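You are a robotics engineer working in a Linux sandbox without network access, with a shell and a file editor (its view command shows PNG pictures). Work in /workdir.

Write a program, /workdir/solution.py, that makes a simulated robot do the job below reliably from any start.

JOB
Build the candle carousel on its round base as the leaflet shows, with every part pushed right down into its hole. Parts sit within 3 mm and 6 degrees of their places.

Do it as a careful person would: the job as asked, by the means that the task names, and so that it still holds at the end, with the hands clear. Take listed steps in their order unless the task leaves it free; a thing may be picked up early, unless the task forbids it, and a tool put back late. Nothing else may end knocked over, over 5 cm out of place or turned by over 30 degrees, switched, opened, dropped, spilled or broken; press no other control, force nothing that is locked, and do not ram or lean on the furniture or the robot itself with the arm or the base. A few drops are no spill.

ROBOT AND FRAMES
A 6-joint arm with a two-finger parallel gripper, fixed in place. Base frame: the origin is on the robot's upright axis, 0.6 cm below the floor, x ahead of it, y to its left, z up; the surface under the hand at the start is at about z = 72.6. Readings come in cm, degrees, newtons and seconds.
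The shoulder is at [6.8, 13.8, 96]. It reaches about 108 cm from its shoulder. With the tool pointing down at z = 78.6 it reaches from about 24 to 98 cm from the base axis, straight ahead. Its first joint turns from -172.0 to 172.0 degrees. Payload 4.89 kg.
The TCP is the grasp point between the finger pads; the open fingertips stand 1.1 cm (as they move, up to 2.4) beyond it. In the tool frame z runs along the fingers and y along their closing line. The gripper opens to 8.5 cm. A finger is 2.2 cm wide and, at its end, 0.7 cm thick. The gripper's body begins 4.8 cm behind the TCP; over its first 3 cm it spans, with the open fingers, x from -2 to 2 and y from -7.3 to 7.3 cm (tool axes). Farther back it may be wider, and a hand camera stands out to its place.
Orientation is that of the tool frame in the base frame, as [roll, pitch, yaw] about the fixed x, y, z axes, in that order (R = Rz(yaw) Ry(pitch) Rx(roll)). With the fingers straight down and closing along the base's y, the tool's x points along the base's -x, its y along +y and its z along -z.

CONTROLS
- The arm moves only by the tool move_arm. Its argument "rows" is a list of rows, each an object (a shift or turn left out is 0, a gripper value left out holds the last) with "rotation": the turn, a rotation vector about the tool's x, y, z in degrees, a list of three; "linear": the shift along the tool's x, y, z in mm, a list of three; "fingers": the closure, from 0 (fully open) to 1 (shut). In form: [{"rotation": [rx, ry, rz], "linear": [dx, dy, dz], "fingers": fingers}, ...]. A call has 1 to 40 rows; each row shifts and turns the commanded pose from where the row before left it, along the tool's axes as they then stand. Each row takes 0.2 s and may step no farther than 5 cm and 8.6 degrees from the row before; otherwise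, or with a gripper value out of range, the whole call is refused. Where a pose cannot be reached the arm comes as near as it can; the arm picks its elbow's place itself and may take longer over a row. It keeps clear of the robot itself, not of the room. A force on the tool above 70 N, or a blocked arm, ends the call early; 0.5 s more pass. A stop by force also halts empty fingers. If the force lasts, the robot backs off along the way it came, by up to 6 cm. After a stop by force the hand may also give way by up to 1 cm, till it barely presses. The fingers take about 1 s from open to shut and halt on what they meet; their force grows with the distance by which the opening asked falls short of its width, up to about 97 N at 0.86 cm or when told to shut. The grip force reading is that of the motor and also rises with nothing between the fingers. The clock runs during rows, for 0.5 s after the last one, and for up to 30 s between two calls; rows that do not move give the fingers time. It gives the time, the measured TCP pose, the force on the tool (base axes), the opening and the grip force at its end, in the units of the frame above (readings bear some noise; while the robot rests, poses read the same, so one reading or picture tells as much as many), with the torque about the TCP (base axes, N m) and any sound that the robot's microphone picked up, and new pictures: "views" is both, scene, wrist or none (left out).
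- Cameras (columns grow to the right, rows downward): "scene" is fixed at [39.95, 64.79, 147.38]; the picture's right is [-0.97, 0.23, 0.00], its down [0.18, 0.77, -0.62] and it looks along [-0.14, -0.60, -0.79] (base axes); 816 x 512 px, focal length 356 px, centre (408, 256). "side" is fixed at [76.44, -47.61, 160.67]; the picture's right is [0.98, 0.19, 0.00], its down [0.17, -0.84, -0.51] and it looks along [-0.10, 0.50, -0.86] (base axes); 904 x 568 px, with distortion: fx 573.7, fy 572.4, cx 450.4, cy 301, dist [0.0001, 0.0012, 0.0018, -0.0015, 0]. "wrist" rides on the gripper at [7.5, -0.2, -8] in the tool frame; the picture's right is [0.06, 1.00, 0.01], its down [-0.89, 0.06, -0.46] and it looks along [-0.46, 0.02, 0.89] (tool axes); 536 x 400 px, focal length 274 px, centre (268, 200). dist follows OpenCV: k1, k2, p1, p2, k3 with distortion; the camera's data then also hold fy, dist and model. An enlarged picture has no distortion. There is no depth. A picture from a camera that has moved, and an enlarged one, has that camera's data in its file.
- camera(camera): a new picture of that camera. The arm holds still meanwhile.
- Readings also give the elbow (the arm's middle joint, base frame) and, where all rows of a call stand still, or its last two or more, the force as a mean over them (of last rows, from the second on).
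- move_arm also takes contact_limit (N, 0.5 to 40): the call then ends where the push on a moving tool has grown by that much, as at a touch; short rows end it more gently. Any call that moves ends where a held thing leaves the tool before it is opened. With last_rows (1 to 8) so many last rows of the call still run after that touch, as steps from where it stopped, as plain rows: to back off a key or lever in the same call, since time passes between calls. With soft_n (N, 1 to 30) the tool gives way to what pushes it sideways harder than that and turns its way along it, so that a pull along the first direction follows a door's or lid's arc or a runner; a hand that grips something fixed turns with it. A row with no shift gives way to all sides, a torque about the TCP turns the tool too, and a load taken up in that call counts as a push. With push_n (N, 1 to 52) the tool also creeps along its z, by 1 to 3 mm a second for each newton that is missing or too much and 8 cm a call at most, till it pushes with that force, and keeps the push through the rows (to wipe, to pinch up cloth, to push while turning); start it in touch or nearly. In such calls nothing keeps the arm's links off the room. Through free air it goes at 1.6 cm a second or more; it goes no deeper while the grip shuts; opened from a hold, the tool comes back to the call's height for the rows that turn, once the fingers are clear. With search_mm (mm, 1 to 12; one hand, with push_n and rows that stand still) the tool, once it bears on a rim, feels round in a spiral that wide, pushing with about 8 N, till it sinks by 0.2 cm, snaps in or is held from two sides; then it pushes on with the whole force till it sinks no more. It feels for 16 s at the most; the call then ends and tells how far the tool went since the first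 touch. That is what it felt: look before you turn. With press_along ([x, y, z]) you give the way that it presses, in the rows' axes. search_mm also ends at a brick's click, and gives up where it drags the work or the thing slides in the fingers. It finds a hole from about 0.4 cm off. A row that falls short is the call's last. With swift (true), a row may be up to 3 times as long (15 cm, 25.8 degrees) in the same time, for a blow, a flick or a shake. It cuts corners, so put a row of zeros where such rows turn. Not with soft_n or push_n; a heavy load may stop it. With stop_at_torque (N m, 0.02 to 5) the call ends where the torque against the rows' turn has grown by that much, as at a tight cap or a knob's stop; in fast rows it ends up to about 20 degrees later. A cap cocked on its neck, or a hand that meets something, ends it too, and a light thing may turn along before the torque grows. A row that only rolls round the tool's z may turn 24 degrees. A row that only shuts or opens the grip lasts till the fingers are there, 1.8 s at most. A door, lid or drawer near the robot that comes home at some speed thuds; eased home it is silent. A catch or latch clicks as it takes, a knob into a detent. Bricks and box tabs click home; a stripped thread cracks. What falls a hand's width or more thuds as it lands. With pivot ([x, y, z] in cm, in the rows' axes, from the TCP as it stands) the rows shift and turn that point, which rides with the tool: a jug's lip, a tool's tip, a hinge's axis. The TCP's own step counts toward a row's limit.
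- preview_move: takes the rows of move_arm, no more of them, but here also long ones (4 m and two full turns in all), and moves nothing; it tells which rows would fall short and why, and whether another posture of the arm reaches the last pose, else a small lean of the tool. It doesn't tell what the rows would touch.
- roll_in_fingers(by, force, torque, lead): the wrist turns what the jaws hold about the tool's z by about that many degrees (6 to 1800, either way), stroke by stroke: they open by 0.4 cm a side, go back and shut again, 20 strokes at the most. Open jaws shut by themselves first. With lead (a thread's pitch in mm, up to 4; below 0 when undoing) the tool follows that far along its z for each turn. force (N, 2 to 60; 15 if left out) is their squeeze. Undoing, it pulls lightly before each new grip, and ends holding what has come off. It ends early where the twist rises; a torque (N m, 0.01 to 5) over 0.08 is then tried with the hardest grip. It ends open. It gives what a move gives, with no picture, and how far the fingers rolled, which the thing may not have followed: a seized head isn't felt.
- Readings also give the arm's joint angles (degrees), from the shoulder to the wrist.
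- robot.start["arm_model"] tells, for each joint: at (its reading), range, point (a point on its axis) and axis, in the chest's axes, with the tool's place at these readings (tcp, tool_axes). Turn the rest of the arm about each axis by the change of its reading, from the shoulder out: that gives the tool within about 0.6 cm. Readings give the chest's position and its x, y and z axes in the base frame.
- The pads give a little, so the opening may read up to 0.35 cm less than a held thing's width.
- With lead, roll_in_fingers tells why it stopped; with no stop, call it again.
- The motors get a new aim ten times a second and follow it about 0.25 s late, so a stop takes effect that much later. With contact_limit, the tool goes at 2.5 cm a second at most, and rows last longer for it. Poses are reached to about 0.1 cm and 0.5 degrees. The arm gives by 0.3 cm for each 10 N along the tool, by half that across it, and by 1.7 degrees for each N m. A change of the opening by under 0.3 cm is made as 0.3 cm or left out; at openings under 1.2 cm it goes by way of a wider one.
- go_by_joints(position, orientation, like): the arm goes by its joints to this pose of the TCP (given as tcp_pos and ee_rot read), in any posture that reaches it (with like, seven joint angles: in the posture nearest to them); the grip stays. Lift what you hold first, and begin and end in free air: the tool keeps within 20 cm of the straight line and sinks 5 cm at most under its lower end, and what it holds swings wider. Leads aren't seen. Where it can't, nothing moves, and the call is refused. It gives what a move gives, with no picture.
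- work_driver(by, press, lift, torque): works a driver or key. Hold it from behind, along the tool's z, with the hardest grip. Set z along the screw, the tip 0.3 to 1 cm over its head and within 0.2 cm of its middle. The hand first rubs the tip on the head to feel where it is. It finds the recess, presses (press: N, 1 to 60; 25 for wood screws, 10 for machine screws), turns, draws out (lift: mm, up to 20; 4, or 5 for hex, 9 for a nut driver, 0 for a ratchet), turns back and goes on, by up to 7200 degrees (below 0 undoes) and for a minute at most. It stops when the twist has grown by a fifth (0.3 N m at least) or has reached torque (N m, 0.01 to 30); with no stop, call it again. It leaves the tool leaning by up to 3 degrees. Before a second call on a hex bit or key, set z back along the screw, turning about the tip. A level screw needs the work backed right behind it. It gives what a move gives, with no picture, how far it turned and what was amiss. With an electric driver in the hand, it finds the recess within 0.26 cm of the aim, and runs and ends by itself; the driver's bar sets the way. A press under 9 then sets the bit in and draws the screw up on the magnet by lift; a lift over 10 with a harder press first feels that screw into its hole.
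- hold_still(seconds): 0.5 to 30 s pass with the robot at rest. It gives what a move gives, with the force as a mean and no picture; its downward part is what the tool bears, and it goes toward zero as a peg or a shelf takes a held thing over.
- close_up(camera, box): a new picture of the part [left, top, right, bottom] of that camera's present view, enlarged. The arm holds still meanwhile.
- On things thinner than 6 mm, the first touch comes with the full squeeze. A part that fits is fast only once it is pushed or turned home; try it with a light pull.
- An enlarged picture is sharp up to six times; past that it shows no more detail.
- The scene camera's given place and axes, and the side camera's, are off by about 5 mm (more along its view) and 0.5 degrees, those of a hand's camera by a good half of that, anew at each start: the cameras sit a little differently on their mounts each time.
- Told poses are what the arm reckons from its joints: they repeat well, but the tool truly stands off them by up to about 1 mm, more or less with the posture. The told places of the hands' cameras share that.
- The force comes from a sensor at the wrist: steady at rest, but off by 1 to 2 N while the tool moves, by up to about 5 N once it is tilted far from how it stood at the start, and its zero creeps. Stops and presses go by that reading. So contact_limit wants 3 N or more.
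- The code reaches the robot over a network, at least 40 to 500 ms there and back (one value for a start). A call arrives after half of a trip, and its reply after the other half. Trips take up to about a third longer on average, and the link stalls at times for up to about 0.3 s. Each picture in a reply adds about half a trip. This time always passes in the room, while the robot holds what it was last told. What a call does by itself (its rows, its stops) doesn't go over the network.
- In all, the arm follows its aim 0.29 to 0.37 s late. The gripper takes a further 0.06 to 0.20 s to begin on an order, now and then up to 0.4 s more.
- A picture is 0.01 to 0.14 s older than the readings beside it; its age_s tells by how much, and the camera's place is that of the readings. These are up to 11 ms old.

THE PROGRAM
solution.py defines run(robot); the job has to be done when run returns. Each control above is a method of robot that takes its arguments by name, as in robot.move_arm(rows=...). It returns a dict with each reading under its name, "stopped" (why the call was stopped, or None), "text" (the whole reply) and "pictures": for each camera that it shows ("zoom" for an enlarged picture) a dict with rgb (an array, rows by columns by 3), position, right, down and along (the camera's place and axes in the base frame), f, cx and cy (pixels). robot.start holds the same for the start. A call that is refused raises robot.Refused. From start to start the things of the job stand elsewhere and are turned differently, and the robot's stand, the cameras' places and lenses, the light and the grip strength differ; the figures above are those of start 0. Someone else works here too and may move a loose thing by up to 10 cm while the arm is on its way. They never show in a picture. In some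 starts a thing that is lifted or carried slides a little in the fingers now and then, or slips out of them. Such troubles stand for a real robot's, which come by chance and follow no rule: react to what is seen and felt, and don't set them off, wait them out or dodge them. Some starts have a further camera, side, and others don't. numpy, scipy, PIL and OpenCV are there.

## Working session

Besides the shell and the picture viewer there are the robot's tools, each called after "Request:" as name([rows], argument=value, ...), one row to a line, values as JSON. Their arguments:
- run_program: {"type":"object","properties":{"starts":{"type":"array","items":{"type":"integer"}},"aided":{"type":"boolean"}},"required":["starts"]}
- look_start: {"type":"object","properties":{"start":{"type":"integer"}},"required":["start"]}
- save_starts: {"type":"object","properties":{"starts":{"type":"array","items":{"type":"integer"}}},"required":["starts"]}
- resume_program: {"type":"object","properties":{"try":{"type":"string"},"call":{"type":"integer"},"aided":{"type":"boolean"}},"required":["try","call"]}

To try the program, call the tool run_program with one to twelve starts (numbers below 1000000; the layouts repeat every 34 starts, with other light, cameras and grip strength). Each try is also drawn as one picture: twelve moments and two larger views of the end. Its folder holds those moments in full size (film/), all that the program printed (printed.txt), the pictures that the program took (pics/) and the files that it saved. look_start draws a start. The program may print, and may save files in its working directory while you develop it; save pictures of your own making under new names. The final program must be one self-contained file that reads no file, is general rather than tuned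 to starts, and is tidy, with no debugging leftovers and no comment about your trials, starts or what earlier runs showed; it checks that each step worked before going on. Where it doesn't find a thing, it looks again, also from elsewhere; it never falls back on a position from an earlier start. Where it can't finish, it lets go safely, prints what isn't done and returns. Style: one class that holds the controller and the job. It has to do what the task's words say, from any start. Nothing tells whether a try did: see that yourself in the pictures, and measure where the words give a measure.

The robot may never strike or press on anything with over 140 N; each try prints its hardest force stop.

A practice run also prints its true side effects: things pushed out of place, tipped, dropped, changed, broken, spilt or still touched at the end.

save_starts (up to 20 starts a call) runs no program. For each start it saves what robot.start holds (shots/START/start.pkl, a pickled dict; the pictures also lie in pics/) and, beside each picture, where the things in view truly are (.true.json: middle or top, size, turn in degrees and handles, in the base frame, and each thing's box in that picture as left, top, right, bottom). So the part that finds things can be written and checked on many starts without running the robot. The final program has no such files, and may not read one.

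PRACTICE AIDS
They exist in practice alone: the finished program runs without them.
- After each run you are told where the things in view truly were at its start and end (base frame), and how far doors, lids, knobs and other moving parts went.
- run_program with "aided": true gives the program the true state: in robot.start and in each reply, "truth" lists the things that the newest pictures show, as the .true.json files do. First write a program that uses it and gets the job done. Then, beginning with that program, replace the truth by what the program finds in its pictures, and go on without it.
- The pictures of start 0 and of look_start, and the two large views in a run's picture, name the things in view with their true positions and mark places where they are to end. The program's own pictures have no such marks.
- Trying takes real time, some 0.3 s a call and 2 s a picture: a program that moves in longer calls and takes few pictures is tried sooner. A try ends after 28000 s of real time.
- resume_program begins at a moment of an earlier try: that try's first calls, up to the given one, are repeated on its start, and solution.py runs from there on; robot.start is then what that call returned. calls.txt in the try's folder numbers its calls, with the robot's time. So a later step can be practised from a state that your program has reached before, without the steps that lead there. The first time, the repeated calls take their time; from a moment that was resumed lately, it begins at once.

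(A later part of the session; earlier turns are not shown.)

Request:
run_program(starts=[374,1263,1401,1810,2287,460,1005,1482,2027,2096], aided=true)

```text
start 374: the program ran to its end; ended at 2551 s after 1471 calls; force stops 0; side effects: none; picture: runs/032_start374/film.png
truly, at the start (base frame, cm): carousel turntable middle [87.0, -4.5, 83.5], turned -84.0 degrees; small turned tree middle [57.7, -10.7, 76.4], turned -114.0 degrees; small turned tree middle [51.7, -7.4, 75.5], turned -85.0 degrees; small turned tree middle [59.4, 20.5, 76.4], turned 138.0 degrees; turned pillar middle [87.1, -14.4, 81.5], turned -59.0 degrees; turned pillar middle [92.3, -11.3, 81.5], turned 90.0 degrees; turned pillar middle [89.9, -19.0, 81.5], turned -59.0 degrees; turned pillar middle [95.1, -15.8, 81.5], turned 125.0 degrees; carousel cross middle [72.3, -22.8, 73.9], turned 36.0 degrees; thin candle middle [48.7, 10.1, 77.3], turned 103.0 degrees; thin candle middle [53.2, 12.9, 77.3], turned -16.0 degrees; thin candle middle [64.7, 22.5, 77.3], turned 4.0 degrees; thin candle middle [70.9, 23.7, 77.3], turned 76.0 degrees; vane hub middle [63.9, -10.9, 75.5], turned 132.0 degrees; wooden vane middle [41.1, 14.1, 74.1], turned -75.0 degrees; wooden vane middle [37.0, 27.8, 74.4], turned 154.0 degrees
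truly, at the end (base frame, cm): carousel turntable middle [69.8, 4.6, 84.1], turned -59.0 degrees; small turned tree middle [69.6, 7.6, 78.6], turned -88.0 degrees; small turned tree middle [67.0, 3.0, 78.7], turned -101.0 degrees; small turned tree middle [72.4, 3.1, 78.6], turned -43.0 degrees; turned pillar middle [76.1, 3.0, 81.5], turned -122.0 degrees; turned pillar middle [71.3, 11.0, 81.5], turned 64.0 degrees; turned pillar middle [68.2, -1.8, 81.5], turned -166.0 degrees; turned pillar middle [63.3, 6.1, 81.5], turned 115.0 degrees; carousel cross middle [69.8, 4.6, 88.1], turned 76.0 degrees; thin candle middle [74.2, -2.9, 79.1], turned -5.0 degrees; thin candle middle [62.2, 0.0, 79.1], turned 139.0 degrees; thin candle middle [77.1, 9.1, 79.1], turned 86.0 degrees; thin candle middle [65.1, 12.0, 79.1], turned 127.0 degrees; vane hub middle [69.9, 4.7, 94.1], turned 121.0 degrees; wooden vane middle [73.0, -0.5, 94.3], turned -60.0 degrees; wooden vane middle [67.0, -0.6, 94.6], turned -120.0 degrees
the hand met something
the vane isn't seen in its hole
a vane is missing
a vane is missing
a vane is missing
a vane is missing
a vane is missing
a vane is missing
a vane is missing
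Not done: 1 x vane not put in

start 1263: the program ran to its end; ended at 1248 s after 703 calls; force stops 0; side effects: none; picture: runs/032_start1263/film.png
truly, at the start (base frame, cm): carousel turntable middle [78.7, 49.8, 84.0], turned 86.0 degrees; small turned tree middle [46.3, 56.7, 76.7], turned -95.0 degrees; small turned tree middle [42.5, 36.1, 75.8], turned -44.0 degrees; small turned tree middle [53.4, 27.7, 75.8], turned 15.0 degrees; turned pillar middle [82.7, 40.3, 82.0], turned 22.0 degrees; turned pillar middle [86.4, 45.4, 82.0], turned -46.0 degrees; turned pillar middle [87.1, 37.1, 82.0], turned 13.0 degrees; turned pillar middle [90.8, 42.2, 82.0], turned 143.0 degrees; carousel cross middle [74.2, 27.0, 74.2], turned 105.0 degrees; thin candle middle [36.4, 48.5, 77.7], turned 116.0 degrees; thin candle middle [42.2, 52.2, 77.7], turned -168.0 degrees; thin candle middle [49.0, 65.9, 77.7], turned 80.0 degrees; thin candle middle [52.2, 70.3, 77.7], turned 82.0 degrees; vane hub middle [59.0, 33.5, 75.8], turned 122.0 degrees; wooden vane middle [36.8, 41.0, 73.9], turned -30.0 degrees; wooden vane middle [28.8, 55.6, 74.4], turned 50.0 degrees
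truly, at the end (base frame, cm): carousel turntable middle [58.5, 51.6, 84.6], turned 85.0 degrees; small turned tree middle [57.2, 54.4, 79.0], turned -95.0 degrees; small turned tree middle [56.7, 49.0, 79.0], turned -62.0 degrees; small turned tree middle [61.7, 51.3, 79.0], turned 123.0 degrees; turned pillar middle [57.5, 58.3, 82.0], turned 38.0 degrees; turned pillar middle [65.2, 52.6, 82.0], turned -129.0 degrees; turned pillar middle [59.6, 44.9, 82.0], turned 47.0 degrees; turned pillar middle [51.8, 50.5, 82.0], turned 172.0 degrees; carousel cross middle [58.5, 51.6, 88.8], turned 99.0 degrees; thin candle middle [53.2, 44.2, 79.5], turned -113.0 degrees; thin candle middle [51.3, 56.8, 79.5], turned -155.0 degrees; thin candle middle [63.8, 58.8, 79.5], turned 162.0 degrees; thin candle middle [65.7, 46.2, 79.5], turned 70.0 degrees; vane hub middle [58.5, 51.6, 94.9], turned 148.0 degrees; wooden vane middle [53.0, 48.6, 95.5], turned -152.0 degrees; wooden vane middle [58.3, 45.3, 95.5], turned -92.0 degrees
The carousel is built.

start 1401: the program ran to its end; ended at 1392 s after 681 calls; force stops 0; side effects: none; picture: runs/032_start1401/film.png
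truly, at the start (base frame, cm): carousel turntable middle [75.4, 29.8, 82.5], turned -40.0 degrees; small turned tree middle [22.5, 32.3, 74.7], turned 165.0 degrees; small turned tree middle [47.1, 11.7, 74.7], turned -150.0 degrees; small turned tree middle [68.4, 45.3, 74.7], turned -60.0 degrees; turned pillar middle [78.5, 20.5, 80.5], turned -40.0 degrees; turned pillar middle [82.4, 25.1, 80.5], turned 48.0 degrees; turned pillar middle [82.5, 17.1, 80.5], turned 25.0 degrees; turned pillar middle [86.4, 21.7, 80.5], turned 80.0 degrees; carousel cross middle [68.5, 7.6, 73.1], turned -177.0 degrees; thin candle middle [34.7, 31.6, 76.4], turned -108.0 degrees; thin candle middle [38.1, 35.6, 76.4], turned 10.0 degrees; thin candle middle [46.5, 49.2, 76.4], turned 89.0 degrees; thin candle middle [49.6, 53.2, 76.4], turned 79.0 degrees; vane hub middle [53.7, 13.0, 74.6], turned -115.0 degrees; wooden vane middle [17.9, 41.5, 73.9], turned -19.0 degrees; wooden vane middle [29.4, 42.1, 74.7], turned 140.0 degrees
truly, at the end (base frame, cm): carousel turntable middle [56.2, 32.9, 83.1], turned -42.0 degrees; small turned tree middle [54.1, 30.6, 77.7], turned -58.0 degrees; small turned tree middle [55.2, 35.8, 77.7], turned -103.0 degrees; small turned tree middle [59.2, 32.2, 77.7], turned -12.0 degrees; turned pillar middle [49.6, 32.4, 80.5], turned -25.0 degrees; turned pillar middle [55.6, 39.4, 80.5], turned 38.0 degrees; turned pillar middle [56.7, 26.4, 80.5], turned -115.0 degrees; turned pillar middle [62.6, 33.4, 80.5], turned 59.0 degrees; carousel cross middle [56.2, 32.9, 87.1], turned -175.0 degrees; thin candle middle [61.7, 39.5, 78.2], turned -125.0 degrees; thin candle middle [62.8, 27.2, 78.2], turned -19.0 degrees; thin candle middle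 [49.6, 38.4, 78.2], turned -38.0 degrees; thin candle middle [50.6, 26.3, 78.2], turned 100.0 degrees; vane hub middle [56.1, 32.9, 93.0], turned -103.0 degrees; wooden vane middle [50.4, 31.1, 93.5], turned -163.0 degrees; wooden vane middle [54.8, 27.0, 93.5], turned -103.0 degrees
The carousel is built.

start 1810: the program ran to its end; ended at 1258 s after 731 calls; force stops 0; side effects: none; picture: runs/032_start1810/film.png
truly, at the start (base frame, cm): carousel turntable middle [69.5, 47.3, 81.5], turned 130.0 degrees; small turned tree middle [45.1, 24.9, 73.9], turned -92.0 degrees; small turned tree middle [13.9, 45.4, 73.9], turned 141.0 degrees; small turned tree middle [47.6, 29.1, 74.7], turned 97.0 degrees; turned pillar middle [73.9, 38.9, 79.6], turned -32.0 degrees; turned pillar middle [77.0, 43.8, 79.6], turned 7.0 degrees; turned pillar middle [78.2, 36.2, 79.6], turned 57.0 degrees; turned pillar middle [81.3, 41.1, 79.6], turned 171.0 degrees; carousel cross middle [65.2, 25.4, 72.4], turned 123.0 degrees; thin candle middle [32.8, 43.3, 75.6], turned 91.0 degrees; thin candle middle [33.1, 47.7, 75.6], turned -163.0 degrees; thin candle middle [40.9, 60.3, 75.6], turned 56.0 degrees; thin candle middle [43.6, 64.6, 75.6], turned -58.0 degrees; vane hub middle [38.1, 29.3, 73.0], turned -123.0 degrees; wooden vane middle [21.0, 48.2, 74.0], turned 148.0 degrees; wooden vane middle [37.1, 54.3, 72.6], turned -133.0 degrees
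truly, at the end (base frame, cm): carousel turntable middle [50.7, 47.6, 82.0], turned -151.0 degrees; small turned tree middle [53.7, 47.5, 76.9], turned -53.0 degrees; small turned tree middle [49.2, 45.0, 76.9], turned 32.0 degrees; small turned tree middle [49.3, 50.1, 76.9], turned -98.0 degrees; turned pillar middle [49.3, 53.7, 79.6], turned 83.0 degrees; turned pillar middle [44.6, 46.1, 79.6], turned -13.0 degrees; turned pillar middle [56.9, 49.0, 79.6], turned 85.0 degrees; turned pillar middle [52.2, 41.4, 79.6], turned -153.0 degrees; carousel cross middle [50.8, 47.6, 85.9], turned 103.0 degrees; thin candle middle [57.8, 43.1, 77.3], turned -133.0 degrees; thin candle middle [46.3, 40.4, 77.3], turned -28.0 degrees; thin candle middle [55.1, 54.6, 77.3], turned -129.0 degrees; thin candle middle [43.6, 51.9, 77.3], turned -119.0 degrees; vane hub middle [50.7, 47.6, 91.6], turned -93.0 degrees; wooden vane middle [55.9, 50.3, 92.2], turned 27.0 degrees; wooden vane middle [51.0, 53.4, 92.1], turned 87.0 degrees
The carousel is built.

start 2287: the program ran to its end; ended at 1571 s after 779 calls; force stops 0; side effects: none; picture: runs/032_start2287/film.png
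truly, at the start (base frame, cm): carousel turntable middle [83.2, 32.7, 82.1], turned 104.0 degrees; small turned tree middle [37.2, 59.4, 74.5], turned 13.0 degrees; small turned tree middle [78.3, 43.7, 75.3], turned 146.0 degrees; small turned tree middle [40.2, 35.3, 75.3], turned 88.0 degrees; turned pillar middle [85.9, 23.6, 80.2], turned -123.0 degrees; turned pillar middle [89.8, 27.9, 80.2], turned 146.0 degrees; turned pillar middle [89.6, 20.2, 80.2], turned -173.0 degrees; turned pillar middle [93.5, 24.5, 80.2], turned -172.0 degrees; carousel cross middle [76.4, 12.4, 73.0], turned 168.0 degrees; thin candle middle [45.9, 33.9, 76.2], turned -41.0 degrees; thin candle middle [47.5, 39.8, 76.2], turned 28.0 degrees; thin candle middle [57.5, 50.7, 76.2], turned -142.0 degrees; thin candle middle [62.4, 52.6, 76.2], turned -106.0 degrees; vane hub middle [59.6, 16.6, 74.4], turned -134.0 degrees; wooden vane middle [25.7, 47.4, 73.3], turned 139.0 degrees; wooden vane middle [39.3, 46.4, 74.6], turned 137.0 degrees
truly, at the end (base frame, cm): carousel turntable middle [64.8, 36.5, 82.6], turned -41.0 degrees; small turned tree middle [63.8, 39.3, 77.4], turned 164.0 degrees; small turned tree middle [67.7, 35.9, 77.4], turned -162.0 degrees; small turned tree middle [62.8, 34.2, 77.4], turned 145.0 degrees; turned pillar middle [64.6, 42.8, 80.2], turned -125.0 degrees; turned pillar middle [71.1, 36.8, 80.2], turned 68.0 degrees; turned pillar middle [58.5, 36.2, 80.2], turned -165.0 degrees; turned pillar middle [65.1, 30.2, 80.2], turned -125.0 degrees; carousel cross middle [64.8, 36.5, 86.5], turned -87.0 degrees; thin candle middle [58.7, 42.1, 77.9], turned -29.0 degrees; thin candle middle [59.1, 30.4, 77.9], turned 140.0 degrees; thin candle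 middle [70.9, 30.8, 77.9], turned -81.0 degrees; thin candle middle [70.4, 42.6, 77.9], turned -126.0 degrees; vane hub middle [64.8, 36.5, 92.2], turned -100.0 degrees; wooden vane middle [63.8, 30.7, 92.6], turned -100.0 degrees; wooden vane middle [70.2, 38.5, 92.7], turned 20.0 degrees
the tray isn't to be found
The carousel is built.

start 460: the program ran to its end; ended at 1158 s after 648 calls; force stops 0; side effects: none; picture: runs/032_start460/film.png
truly, at the start (base frame, cm): carousel turntable middle [73.1, 20.9, 83.9], turned 169.0 degrees; small turned tree middle [29.5, 22.5, 75.8], turned 131.0 degrees; small turned tree middle [47.5, 4.5, 76.7], turned 64.0 degrees; small turned tree middle [43.9, 17.1, 76.7], turned 153.0 degrees; turned pillar middle [75.0, 11.0, 81.9], turned -48.0 degrees; turned pillar middle [79.6, 15.1, 81.9], turned -5.0 degrees; turned pillar middle [78.5, 7.0, 81.9], turned -63.0 degrees; turned pillar middle [83.2, 11.0, 81.9], turned 163.0 degrees; carousel cross middle [61.8, 2.0, 74.2], turned 84.0 degrees; thin candle middle [32.3, 28.6, 77.6], turned -157.0 degrees; thin candle middle [33.6, 32.8, 77.6], turned 23.0 degrees; thin candle middle [48.1, 42.6, 77.6], turned -55.0 degrees; thin candle middle [50.8, 48.3, 77.6], turned 136.0 degrees; vane hub middle [49.4, 9.4, 75.8], turned -68.0 degrees; wooden vane middle [24.2, 36.3, 75.9], turned 132.0 degrees; wooden vane middle [28.5, 40.1, 75.9], turned 132.0 degrees
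truly, at the end (base frame, cm): carousel turntable middle [54.2, 26.8, 84.4], turned -172.0 degrees; small turned tree middle [51.7, 24.8, 79.0], turned -111.0 degrees; small turned tree middle [57.1, 25.7, 79.0], turned -20.0 degrees; small turned tree middle [53.7, 29.9, 79.0], turned 175.0 degrees; turned pillar middle [47.5, 27.2, 81.9], turned -43.0 degrees; turned pillar middle [54.5, 33.5, 81.9], turned -19.0 degrees; turned pillar middle [53.8, 20.2, 81.9], turned 147.0 degrees; turned pillar middle [60.9, 26.4, 81.9], turned -147.0 degrees; carousel cross middle [54.2, 26.8, 88.5], turned 177.0 degrees; thin candle middle [48.3, 33.4, 79.4], turned -113.0 degrees; thin candle middle [47.6, 20.9, 79.4], turned -83.0 degrees; thin candle middle [60.8, 32.7, 79.4], turned 123.0 degrees; thin candle middle [60.0, 20.2, 79.4], turned 126.0 degrees; vane hub middle [54.2, 26.8, 94.6], turned -52.0 degrees; wooden vane middle [48.1, 26.0, 95.1], turned -172.0 degrees; wooden vane middle [51.9, 21.1, 95.1], turned -112.0 degrees
The carousel is built.

start 1005: the program ran to its end; ended at 1327 s after 768 calls; force stops 0; side effects: none; picture: runs/032_start1005/film.png
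truly, at the start (base frame, cm): carousel turntable middle [87.6, 11.6, 82.5], turned 111.0 degrees; small turned tree middle [52.5, 11.6, 75.2], turned 39.0 degrees; small turned tree middle [47.4, 18.7, 75.2], turned 24.0 degrees; small turned tree middle [57.8, 32.0, 75.2], turned 122.0 degrees; turned pillar middle [87.4, 1.4, 80.5], turned 75.0 degrees; turned pillar middle [92.9, 4.5, 80.5], turned -179.0 degrees; turned pillar middle [90.2, -3.4, 80.5], turned 174.0 degrees; turned pillar middle [95.6, -0.2, 80.5], turned -14.0 degrees; carousel cross middle [73.0, -6.8, 72.7], turned -9.0 degrees; thin candle middle [48.4, 27.5, 76.2], turned -161.0 degrees; thin candle middle [53.1, 30.2, 76.2], turned 82.0 degrees; thin candle middle [66.9, 38.2, 76.2], turned -37.0 degrees; thin candle middle [71.6, 41.0, 76.2], turned -53.0 degrees; vane hub middle [86.9, 24.6, 74.3], turned -170.0 degrees; wooden vane middle [41.9, 36.8, 74.4], turned 120.0 degrees; wooden vane middle [46.9, 39.7, 74.4], turned 120.0 degrees
truly, at the end (base frame, cm): carousel turntable middle [69.9, 21.3, 83.1], turned 60.0 degrees; small turned tree middle [67.1, 19.7, 77.5], turned -153.0 degrees; small turned tree middle [72.6, 19.7, 77.5], turned -72.0 degrees; small turned tree middle [69.9, 24.5, 77.5], turned 131.0 degrees; turned pillar middle [71.6, 27.9, 80.5], turned 81.0 degrees; turned pillar middle [76.5, 19.6, 80.5], turned 154.0 degrees; turned pillar middle [63.3, 23.1, 80.5], turned 162.0 degrees; turned pillar middle [68.1, 14.8, 80.5], turned -160.0 degrees; carousel cross middle [69.9, 21.4, 87.2], turned 75.0 degrees; thin candle middle [62.1, 16.8, 78.0], turned -115.0 degrees; thin candle middle [74.4, 13.5, 78.0], turned -85.0 degrees; thin candle middle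 [77.6, 25.8, 78.0], turned -152.0 degrees; thin candle middle [65.3, 29.1, 78.0], turned -85.0 degrees; vane hub middle [69.8, 21.3, 93.4], turned 179.0 degrees; wooden vane middle [73.0, 26.8, 93.9], turned 59.0 degrees; wooden vane middle [72.9, 15.9, 94.0], turned -61.0 degrees
the cross slipped out of the fingers
The carousel is built.

start 1482: the program ran to its end; ended at 1200 s after 694 calls; force stops 0; side effects: none; picture: runs/032_start1482/film.png
truly, at the start (base frame, cm): carousel turntable middle [92.9, 13.9, 82.4], turned 158.0 degrees; small turned tree middle [70.5, 39.9, 75.6], turned 100.0 degrees; small turned tree middle [61.9, 11.7, 75.9], turned -51.0 degrees; small turned tree middle [44.7, 27.6, 75.6], turned 150.0 degrees; turned pillar middle [94.2, 4.3, 80.5], turned 50.0 degrees; turned pillar middle [98.8, 8.0, 80.5], turned 41.0 degrees; turned pillar middle [97.4, 0.3, 80.5], turned -10.0 degrees; turned pillar middle [102.0, 4.0, 80.5], turned -130.0 degrees; carousel cross middle [83.5, -5.0, 73.2], turned -5.0 degrees; thin candle middle [54.2, 23.3, 76.5], turned -59.0 degrees; thin candle middle [58.3, 26.5, 76.5], turned -104.0 degrees; thin candle middle [70.0, 35.8, 76.5], turned -177.0 degrees; thin candle middle [74.0, 39.1, 76.5], turned 117.0 degrees; vane hub middle [57.1, 7.8, 73.9], turned -22.0 degrees; wooden vane middle [39.3, 38.2, 73.6], turned 137.0 degrees; wooden vane middle [51.1, 34.4, 74.9], turned 129.0 degrees
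truly, at the end (base frame, cm): carousel turntable middle [75.1, 20.5, 83.0], turned -171.0 degrees; small turned tree middle [72.7, 18.6, 77.8], turned -174.0 degrees; small turned tree middle [77.9, 19.4, 77.8], turned 1.0 degrees; small turned tree middle [74.7, 23.4, 77.8], turned -51.0 degrees; turned pillar middle [75.8, 26.8, 80.5], turned 179.0 degrees; turned pillar middle [68.8, 21.2, 80.5], turned 9.0 degrees; turned pillar middle [81.5, 19.8, 80.5], turned 25.0 degrees; turned pillar middle [74.4, 14.2, 80.5], turned -69.0 degrees; carousel cross middle [75.1, 20.5, 86.9], turned -7.0 degrees; thin candle middle [80.4, 13.8, 78.2], turned -77.0 degrees; thin candle middle [69.8, 27.1, 78.2], turned -54.0 degrees; thin candle middle [81.8, 25.7, 78.2], turned -2.0 degrees; thin candle middle [68.5, 15.2, 78.2], turned 9.0 degrees; vane hub middle [75.1, 20.5, 92.7], turned 9.0 degrees; wooden vane middle [69.3, 19.6, 93.2], turned -171.0 degrees; wooden vane middle [81.0, 21.4, 93.2], turned 9.0 degrees
The carousel is built.

start 2027: the program ran to its end; ended at 1498 s after 775 calls; force stops 0; side effects: none; picture: runs/032_start2027/film.png
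truly, at the start (base frame, cm): carousel turntable middle [87.4, 12.9, 83.3], turned -129.0 degrees; small turned tree middle [48.9, 12.0, 75.7], turned -112.0 degrees; small turned tree middle [60.5, 6.7, 77.4], turned 5.0 degrees; small turned tree middle [39.7, 25.8, 75.7], turned -72.0 degrees; turned pillar middle [88.3, 3.5, 81.4], turned 178.0 degrees; turned pillar middle [93.0, 6.9, 81.4], turned -67.0 degrees; turned pillar middle [91.3, -0.6, 81.4], turned -53.0 degrees; turned pillar middle [96.0, 2.8, 81.4], turned -134.0 degrees; carousel cross middle [75.3, -4.7, 74.1], turned 171.0 degrees; thin candle middle [49.4, 23.6, 77.4], turned 13.0 degrees; thin candle middle [53.5, 26.7, 77.4], turned -16.0 degrees; thin candle middle [64.7, 32.8, 77.4], turned 98.0 degrees; thin candle middle [69.3, 40.9, 77.4], turned 72.0 degrees; vane hub middle [62.6, 1.7, 75.6], turned -161.0 degrees; wooden vane middle [42.4, 31.5, 75.8], turned 127.0 degrees; wooden vane middle [46.7, 34.7, 75.8], turned 127.0 degrees
truly, at the end (base frame, cm): carousel turntable middle [69.9, 20.2, 83.8], turned -50.0 degrees; small turned tree middle [72.7, 19.1, 78.6], turned 165.0 degrees; small turned tree middle [69.4, 23.1, 78.6], turned -76.0 degrees; small turned tree middle [67.6, 18.3, 78.6], turned 69.0 degrees; turned pillar middle [76.2, 19.3, 81.4], turned 114.0 degrees; turned pillar middle [70.8, 26.4, 81.4], turned -85.0 degrees; turned pillar middle [69.0, 13.9, 81.4], turned -15.0 degrees; turned pillar middle [63.7, 21.1, 81.4], turned -158.0 degrees; carousel cross middle [70.0, 20.2, 87.7], turned 172.0 degrees; thin candle middle [63.2, 15.1, 79.1], turned -25.0 degrees; thin candle middle [64.8, 26.9, 79.1], turned -70.0 degrees; thin candle middle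 [76.6, 25.2, 79.1], turned 11.0 degrees; thin candle middle [74.9, 13.5, 79.1], turned 57.0 degrees; vane hub middle [69.9, 20.1, 93.4], turned -168.0 degrees; wooden vane middle [75.6, 21.4, 94.0], turned 12.0 degrees; wooden vane middle [66.0, 24.4, 94.0], turned 132.0 degrees
the vane slipped out of the fingers
The carousel is built.

start 2096: the program ran to its end; ended at 1372 s after 692 calls; force stops 0; side effects: none; picture: runs/032_start2096/film.png
truly, at the start (base frame, cm): carousel turntable middle [84.1, 27.8, 82.8], turned -159.0 degrees; small turned tree middle [34.0, 29.3, 75.0], turned -162.0 degrees; small turned tree middle [53.0, 12.5, 75.0], turned 49.0 degrees; small turned tree middle [46.4, 21.4, 75.8], turned -50.0 degrees; turned pillar middle [87.0, 18.4, 80.9], turned 0.0 degrees; turned pillar middle [91.0, 22.9, 80.9], turned -6.0 degrees; turned pillar middle [92.5, 13.2, 80.9], turned -54.0 degrees; turned pillar middle [94.9, 19.4, 80.9], turned 31.0 degrees; carousel cross middle [77.5, 7.3, 73.4], turned -153.0 degrees; thin candle middle [43.4, 30.8, 76.7], turned 118.0 degrees; thin candle middle [46.9, 34.7, 76.7], turned -50.0 degrees; thin candle middle [59.0, 44.5, 76.7], turned 53.0 degrees; thin candle middle [62.0, 48.4, 76.7], turned 138.0 degrees; vane hub middle [64.1, 11.5, 74.9], turned 32.0 degrees; wooden vane middle [34.6, 37.3, 75.1], turned 138.0 degrees; wooden vane middle [30.6, 47.7, 72.7], turned -142.0 degrees
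truly, at the end (base frame, cm): carousel turntable middle [64.9, 31.5, 83.4], turned -163.0 degrees; small turned tree middle [62.9, 29.2, 78.0], turned -13.0 degrees; small turned tree middle [67.9, 30.7, 78.0], turned -29.0 degrees; small turned tree middle [64.0, 34.4, 78.0], turned -12.0 degrees; turned pillar middle [71.5, 31.8, 80.9], turned -4.0 degrees; turned pillar middle [64.6, 38.0, 80.9], turned -18.0 degrees; turned pillar middle [65.4, 25.0, 80.9], turned -175.0 degrees; turned pillar middle [58.4, 31.1, 80.9], turned 5.0 degrees; carousel cross middle [65.0, 31.4, 87.4], turned -87.0 degrees; thin candle middle [71.4, 25.7, 78.5], turned -6.0 degrees; thin candle middle [59.1, 25.0, 78.5], turned -69.0 degrees; thin candle middle [70.7, 37.9, 78.5], turned -19.0 degrees; thin candle middle [58.5, 37.3, 78.5], turned 153.0 degrees; vane hub middle [64.9, 31.5, 93.4], turned 76.0 degrees; wooden vane middle [60.6, 35.7, 93.8], turned 136.0 degrees; wooden vane middle [59.1, 29.8, 93.9], turned -164.0 degrees
The carousel is built.
```

```bash
cd /workdir && ls && wc -l src/* && cat mk.sh && cat lg.py && ls runs | tail -15
```

```text
M0.npy
base.py
cal0.py
d1.py
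d2.py
d3.py
d4.py
d5.py
dev_run.py
dev_survey.py
dims.py
dv.py
e1.py
ed.py
ev.py
h_0.npy
h_34.npy
lay.py
lg.py
lib0.py
mk.sh
mont.py
pics
q1.py
q10.py
q11.py
q12.py
q13.py
q14.py
q15.py
q16.py
q17.py
q18.py
q19.py
q2.py
q20.py
q21.py
q22.py
q23.py
q24.py
q25.py
q26.py
q27.py
q28.py
q29.py
q3.py
q30.py
q31.py
q32.py
q33.py
q34.py
q35.py
q36.py
q37.py
q38.py
q39.py
q4.py
q40.py
q5.py
q6.py
q7.py
q8.py
q9.py
runs
shots
solution.py
src
start0
t1.py
t2.py
tools_sum.py
tr.py
trays.pkl
v
   277 src/a_geometry.py
    88 src/b_things.py
   150 src/c_arm.py
   138 src/d_vision.py
   283 src/e_finding.py
   135 src/g_grips.py
   192 src/m_controller.py
   585 src/n_job.py
  1848 total
#!/bin/bash
# mk.sh [state file]
cd /workdir; cat src/[a-y]_*.py dev_run.py > solution.py
if [ -n "$1" ]; then python3 -c "print('RESUME =',repr(open('$1','rb').read()))" >> solution.py; fi
import sys,re,glob
def val(l,k):
    m=re.search(k+r'=(\[[^\]]*\]|\S+)',l); 
    if not m: return None
    s=m.group(1)
    return [float(x) for x in s[1:-1].split()] if s[0]=='[' else s
for run in sys.argv[1:]:
  for f in sorted(glob.glob(f'/workdir/runs/{run}/log.txt')):
    print('#',f.split('/')[-2]); cur=''
    for l in open(f):
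        l=l.rstrip(); w=l.split()
        if l.startswith('=='):
            if cur: print(cur)
            cur=f'{w[1][:4]}{w[2]} c{w[4]}'
            if w[1]=='None': cur+=' '+' '.join(w[5:])
            continue
        if len(w)<3 or not w[0].isdigit(): continue
        t=w[2]
        if t=='before': cur+=f' #{w[0]} t{float(val(l,"tilt")):.0f} ${float(val(l,"cost")):.1f}'+(f' skew{val(l,"skew")}' if float(val(l,"skew")) else '')
        elif t=='grip':
            if val(l,'slid')=='True': cur+=f' SLID#{w[0]}{val(l,"move")}'
        elif t=='down': cur+=f' d{val(l,"off")[2]:.2f}'
        elif t=='push': cur+=f' p{val(l,"off")[2]:.2f}/{val(l,"force")[2]:.0f}'
        elif t=='seated': cur+=f' s{max(val(l,"support")):.2f}'
        elif t=='sorted': cur+=f' #{w[0]} SORT n{len(w)-4} '+' '.join(x for x in l.split('proud=')[1].split()[:-1] if abs(float(x[2:]))>0.13)+(' '+w[-1])*(w[-1]!='parts=20')
        elif t=='review' and float(val(l,'support'))<0.38: cur+=f' low:{val(l,"kind")}{val(l,"support")}'
        elif t in('TROUBLE','NOTE','PREVIEW','laid'): cur+=' '+l[:110]
    print(cur)
031_start2834
031_start3311
031_start3448
031_start374
031_start784
032_start1005
032_start1263
032_start1401
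032_start1482
032_start1810
032_start2027
032_start2096
032_start2287
032_start374
032_start460
```

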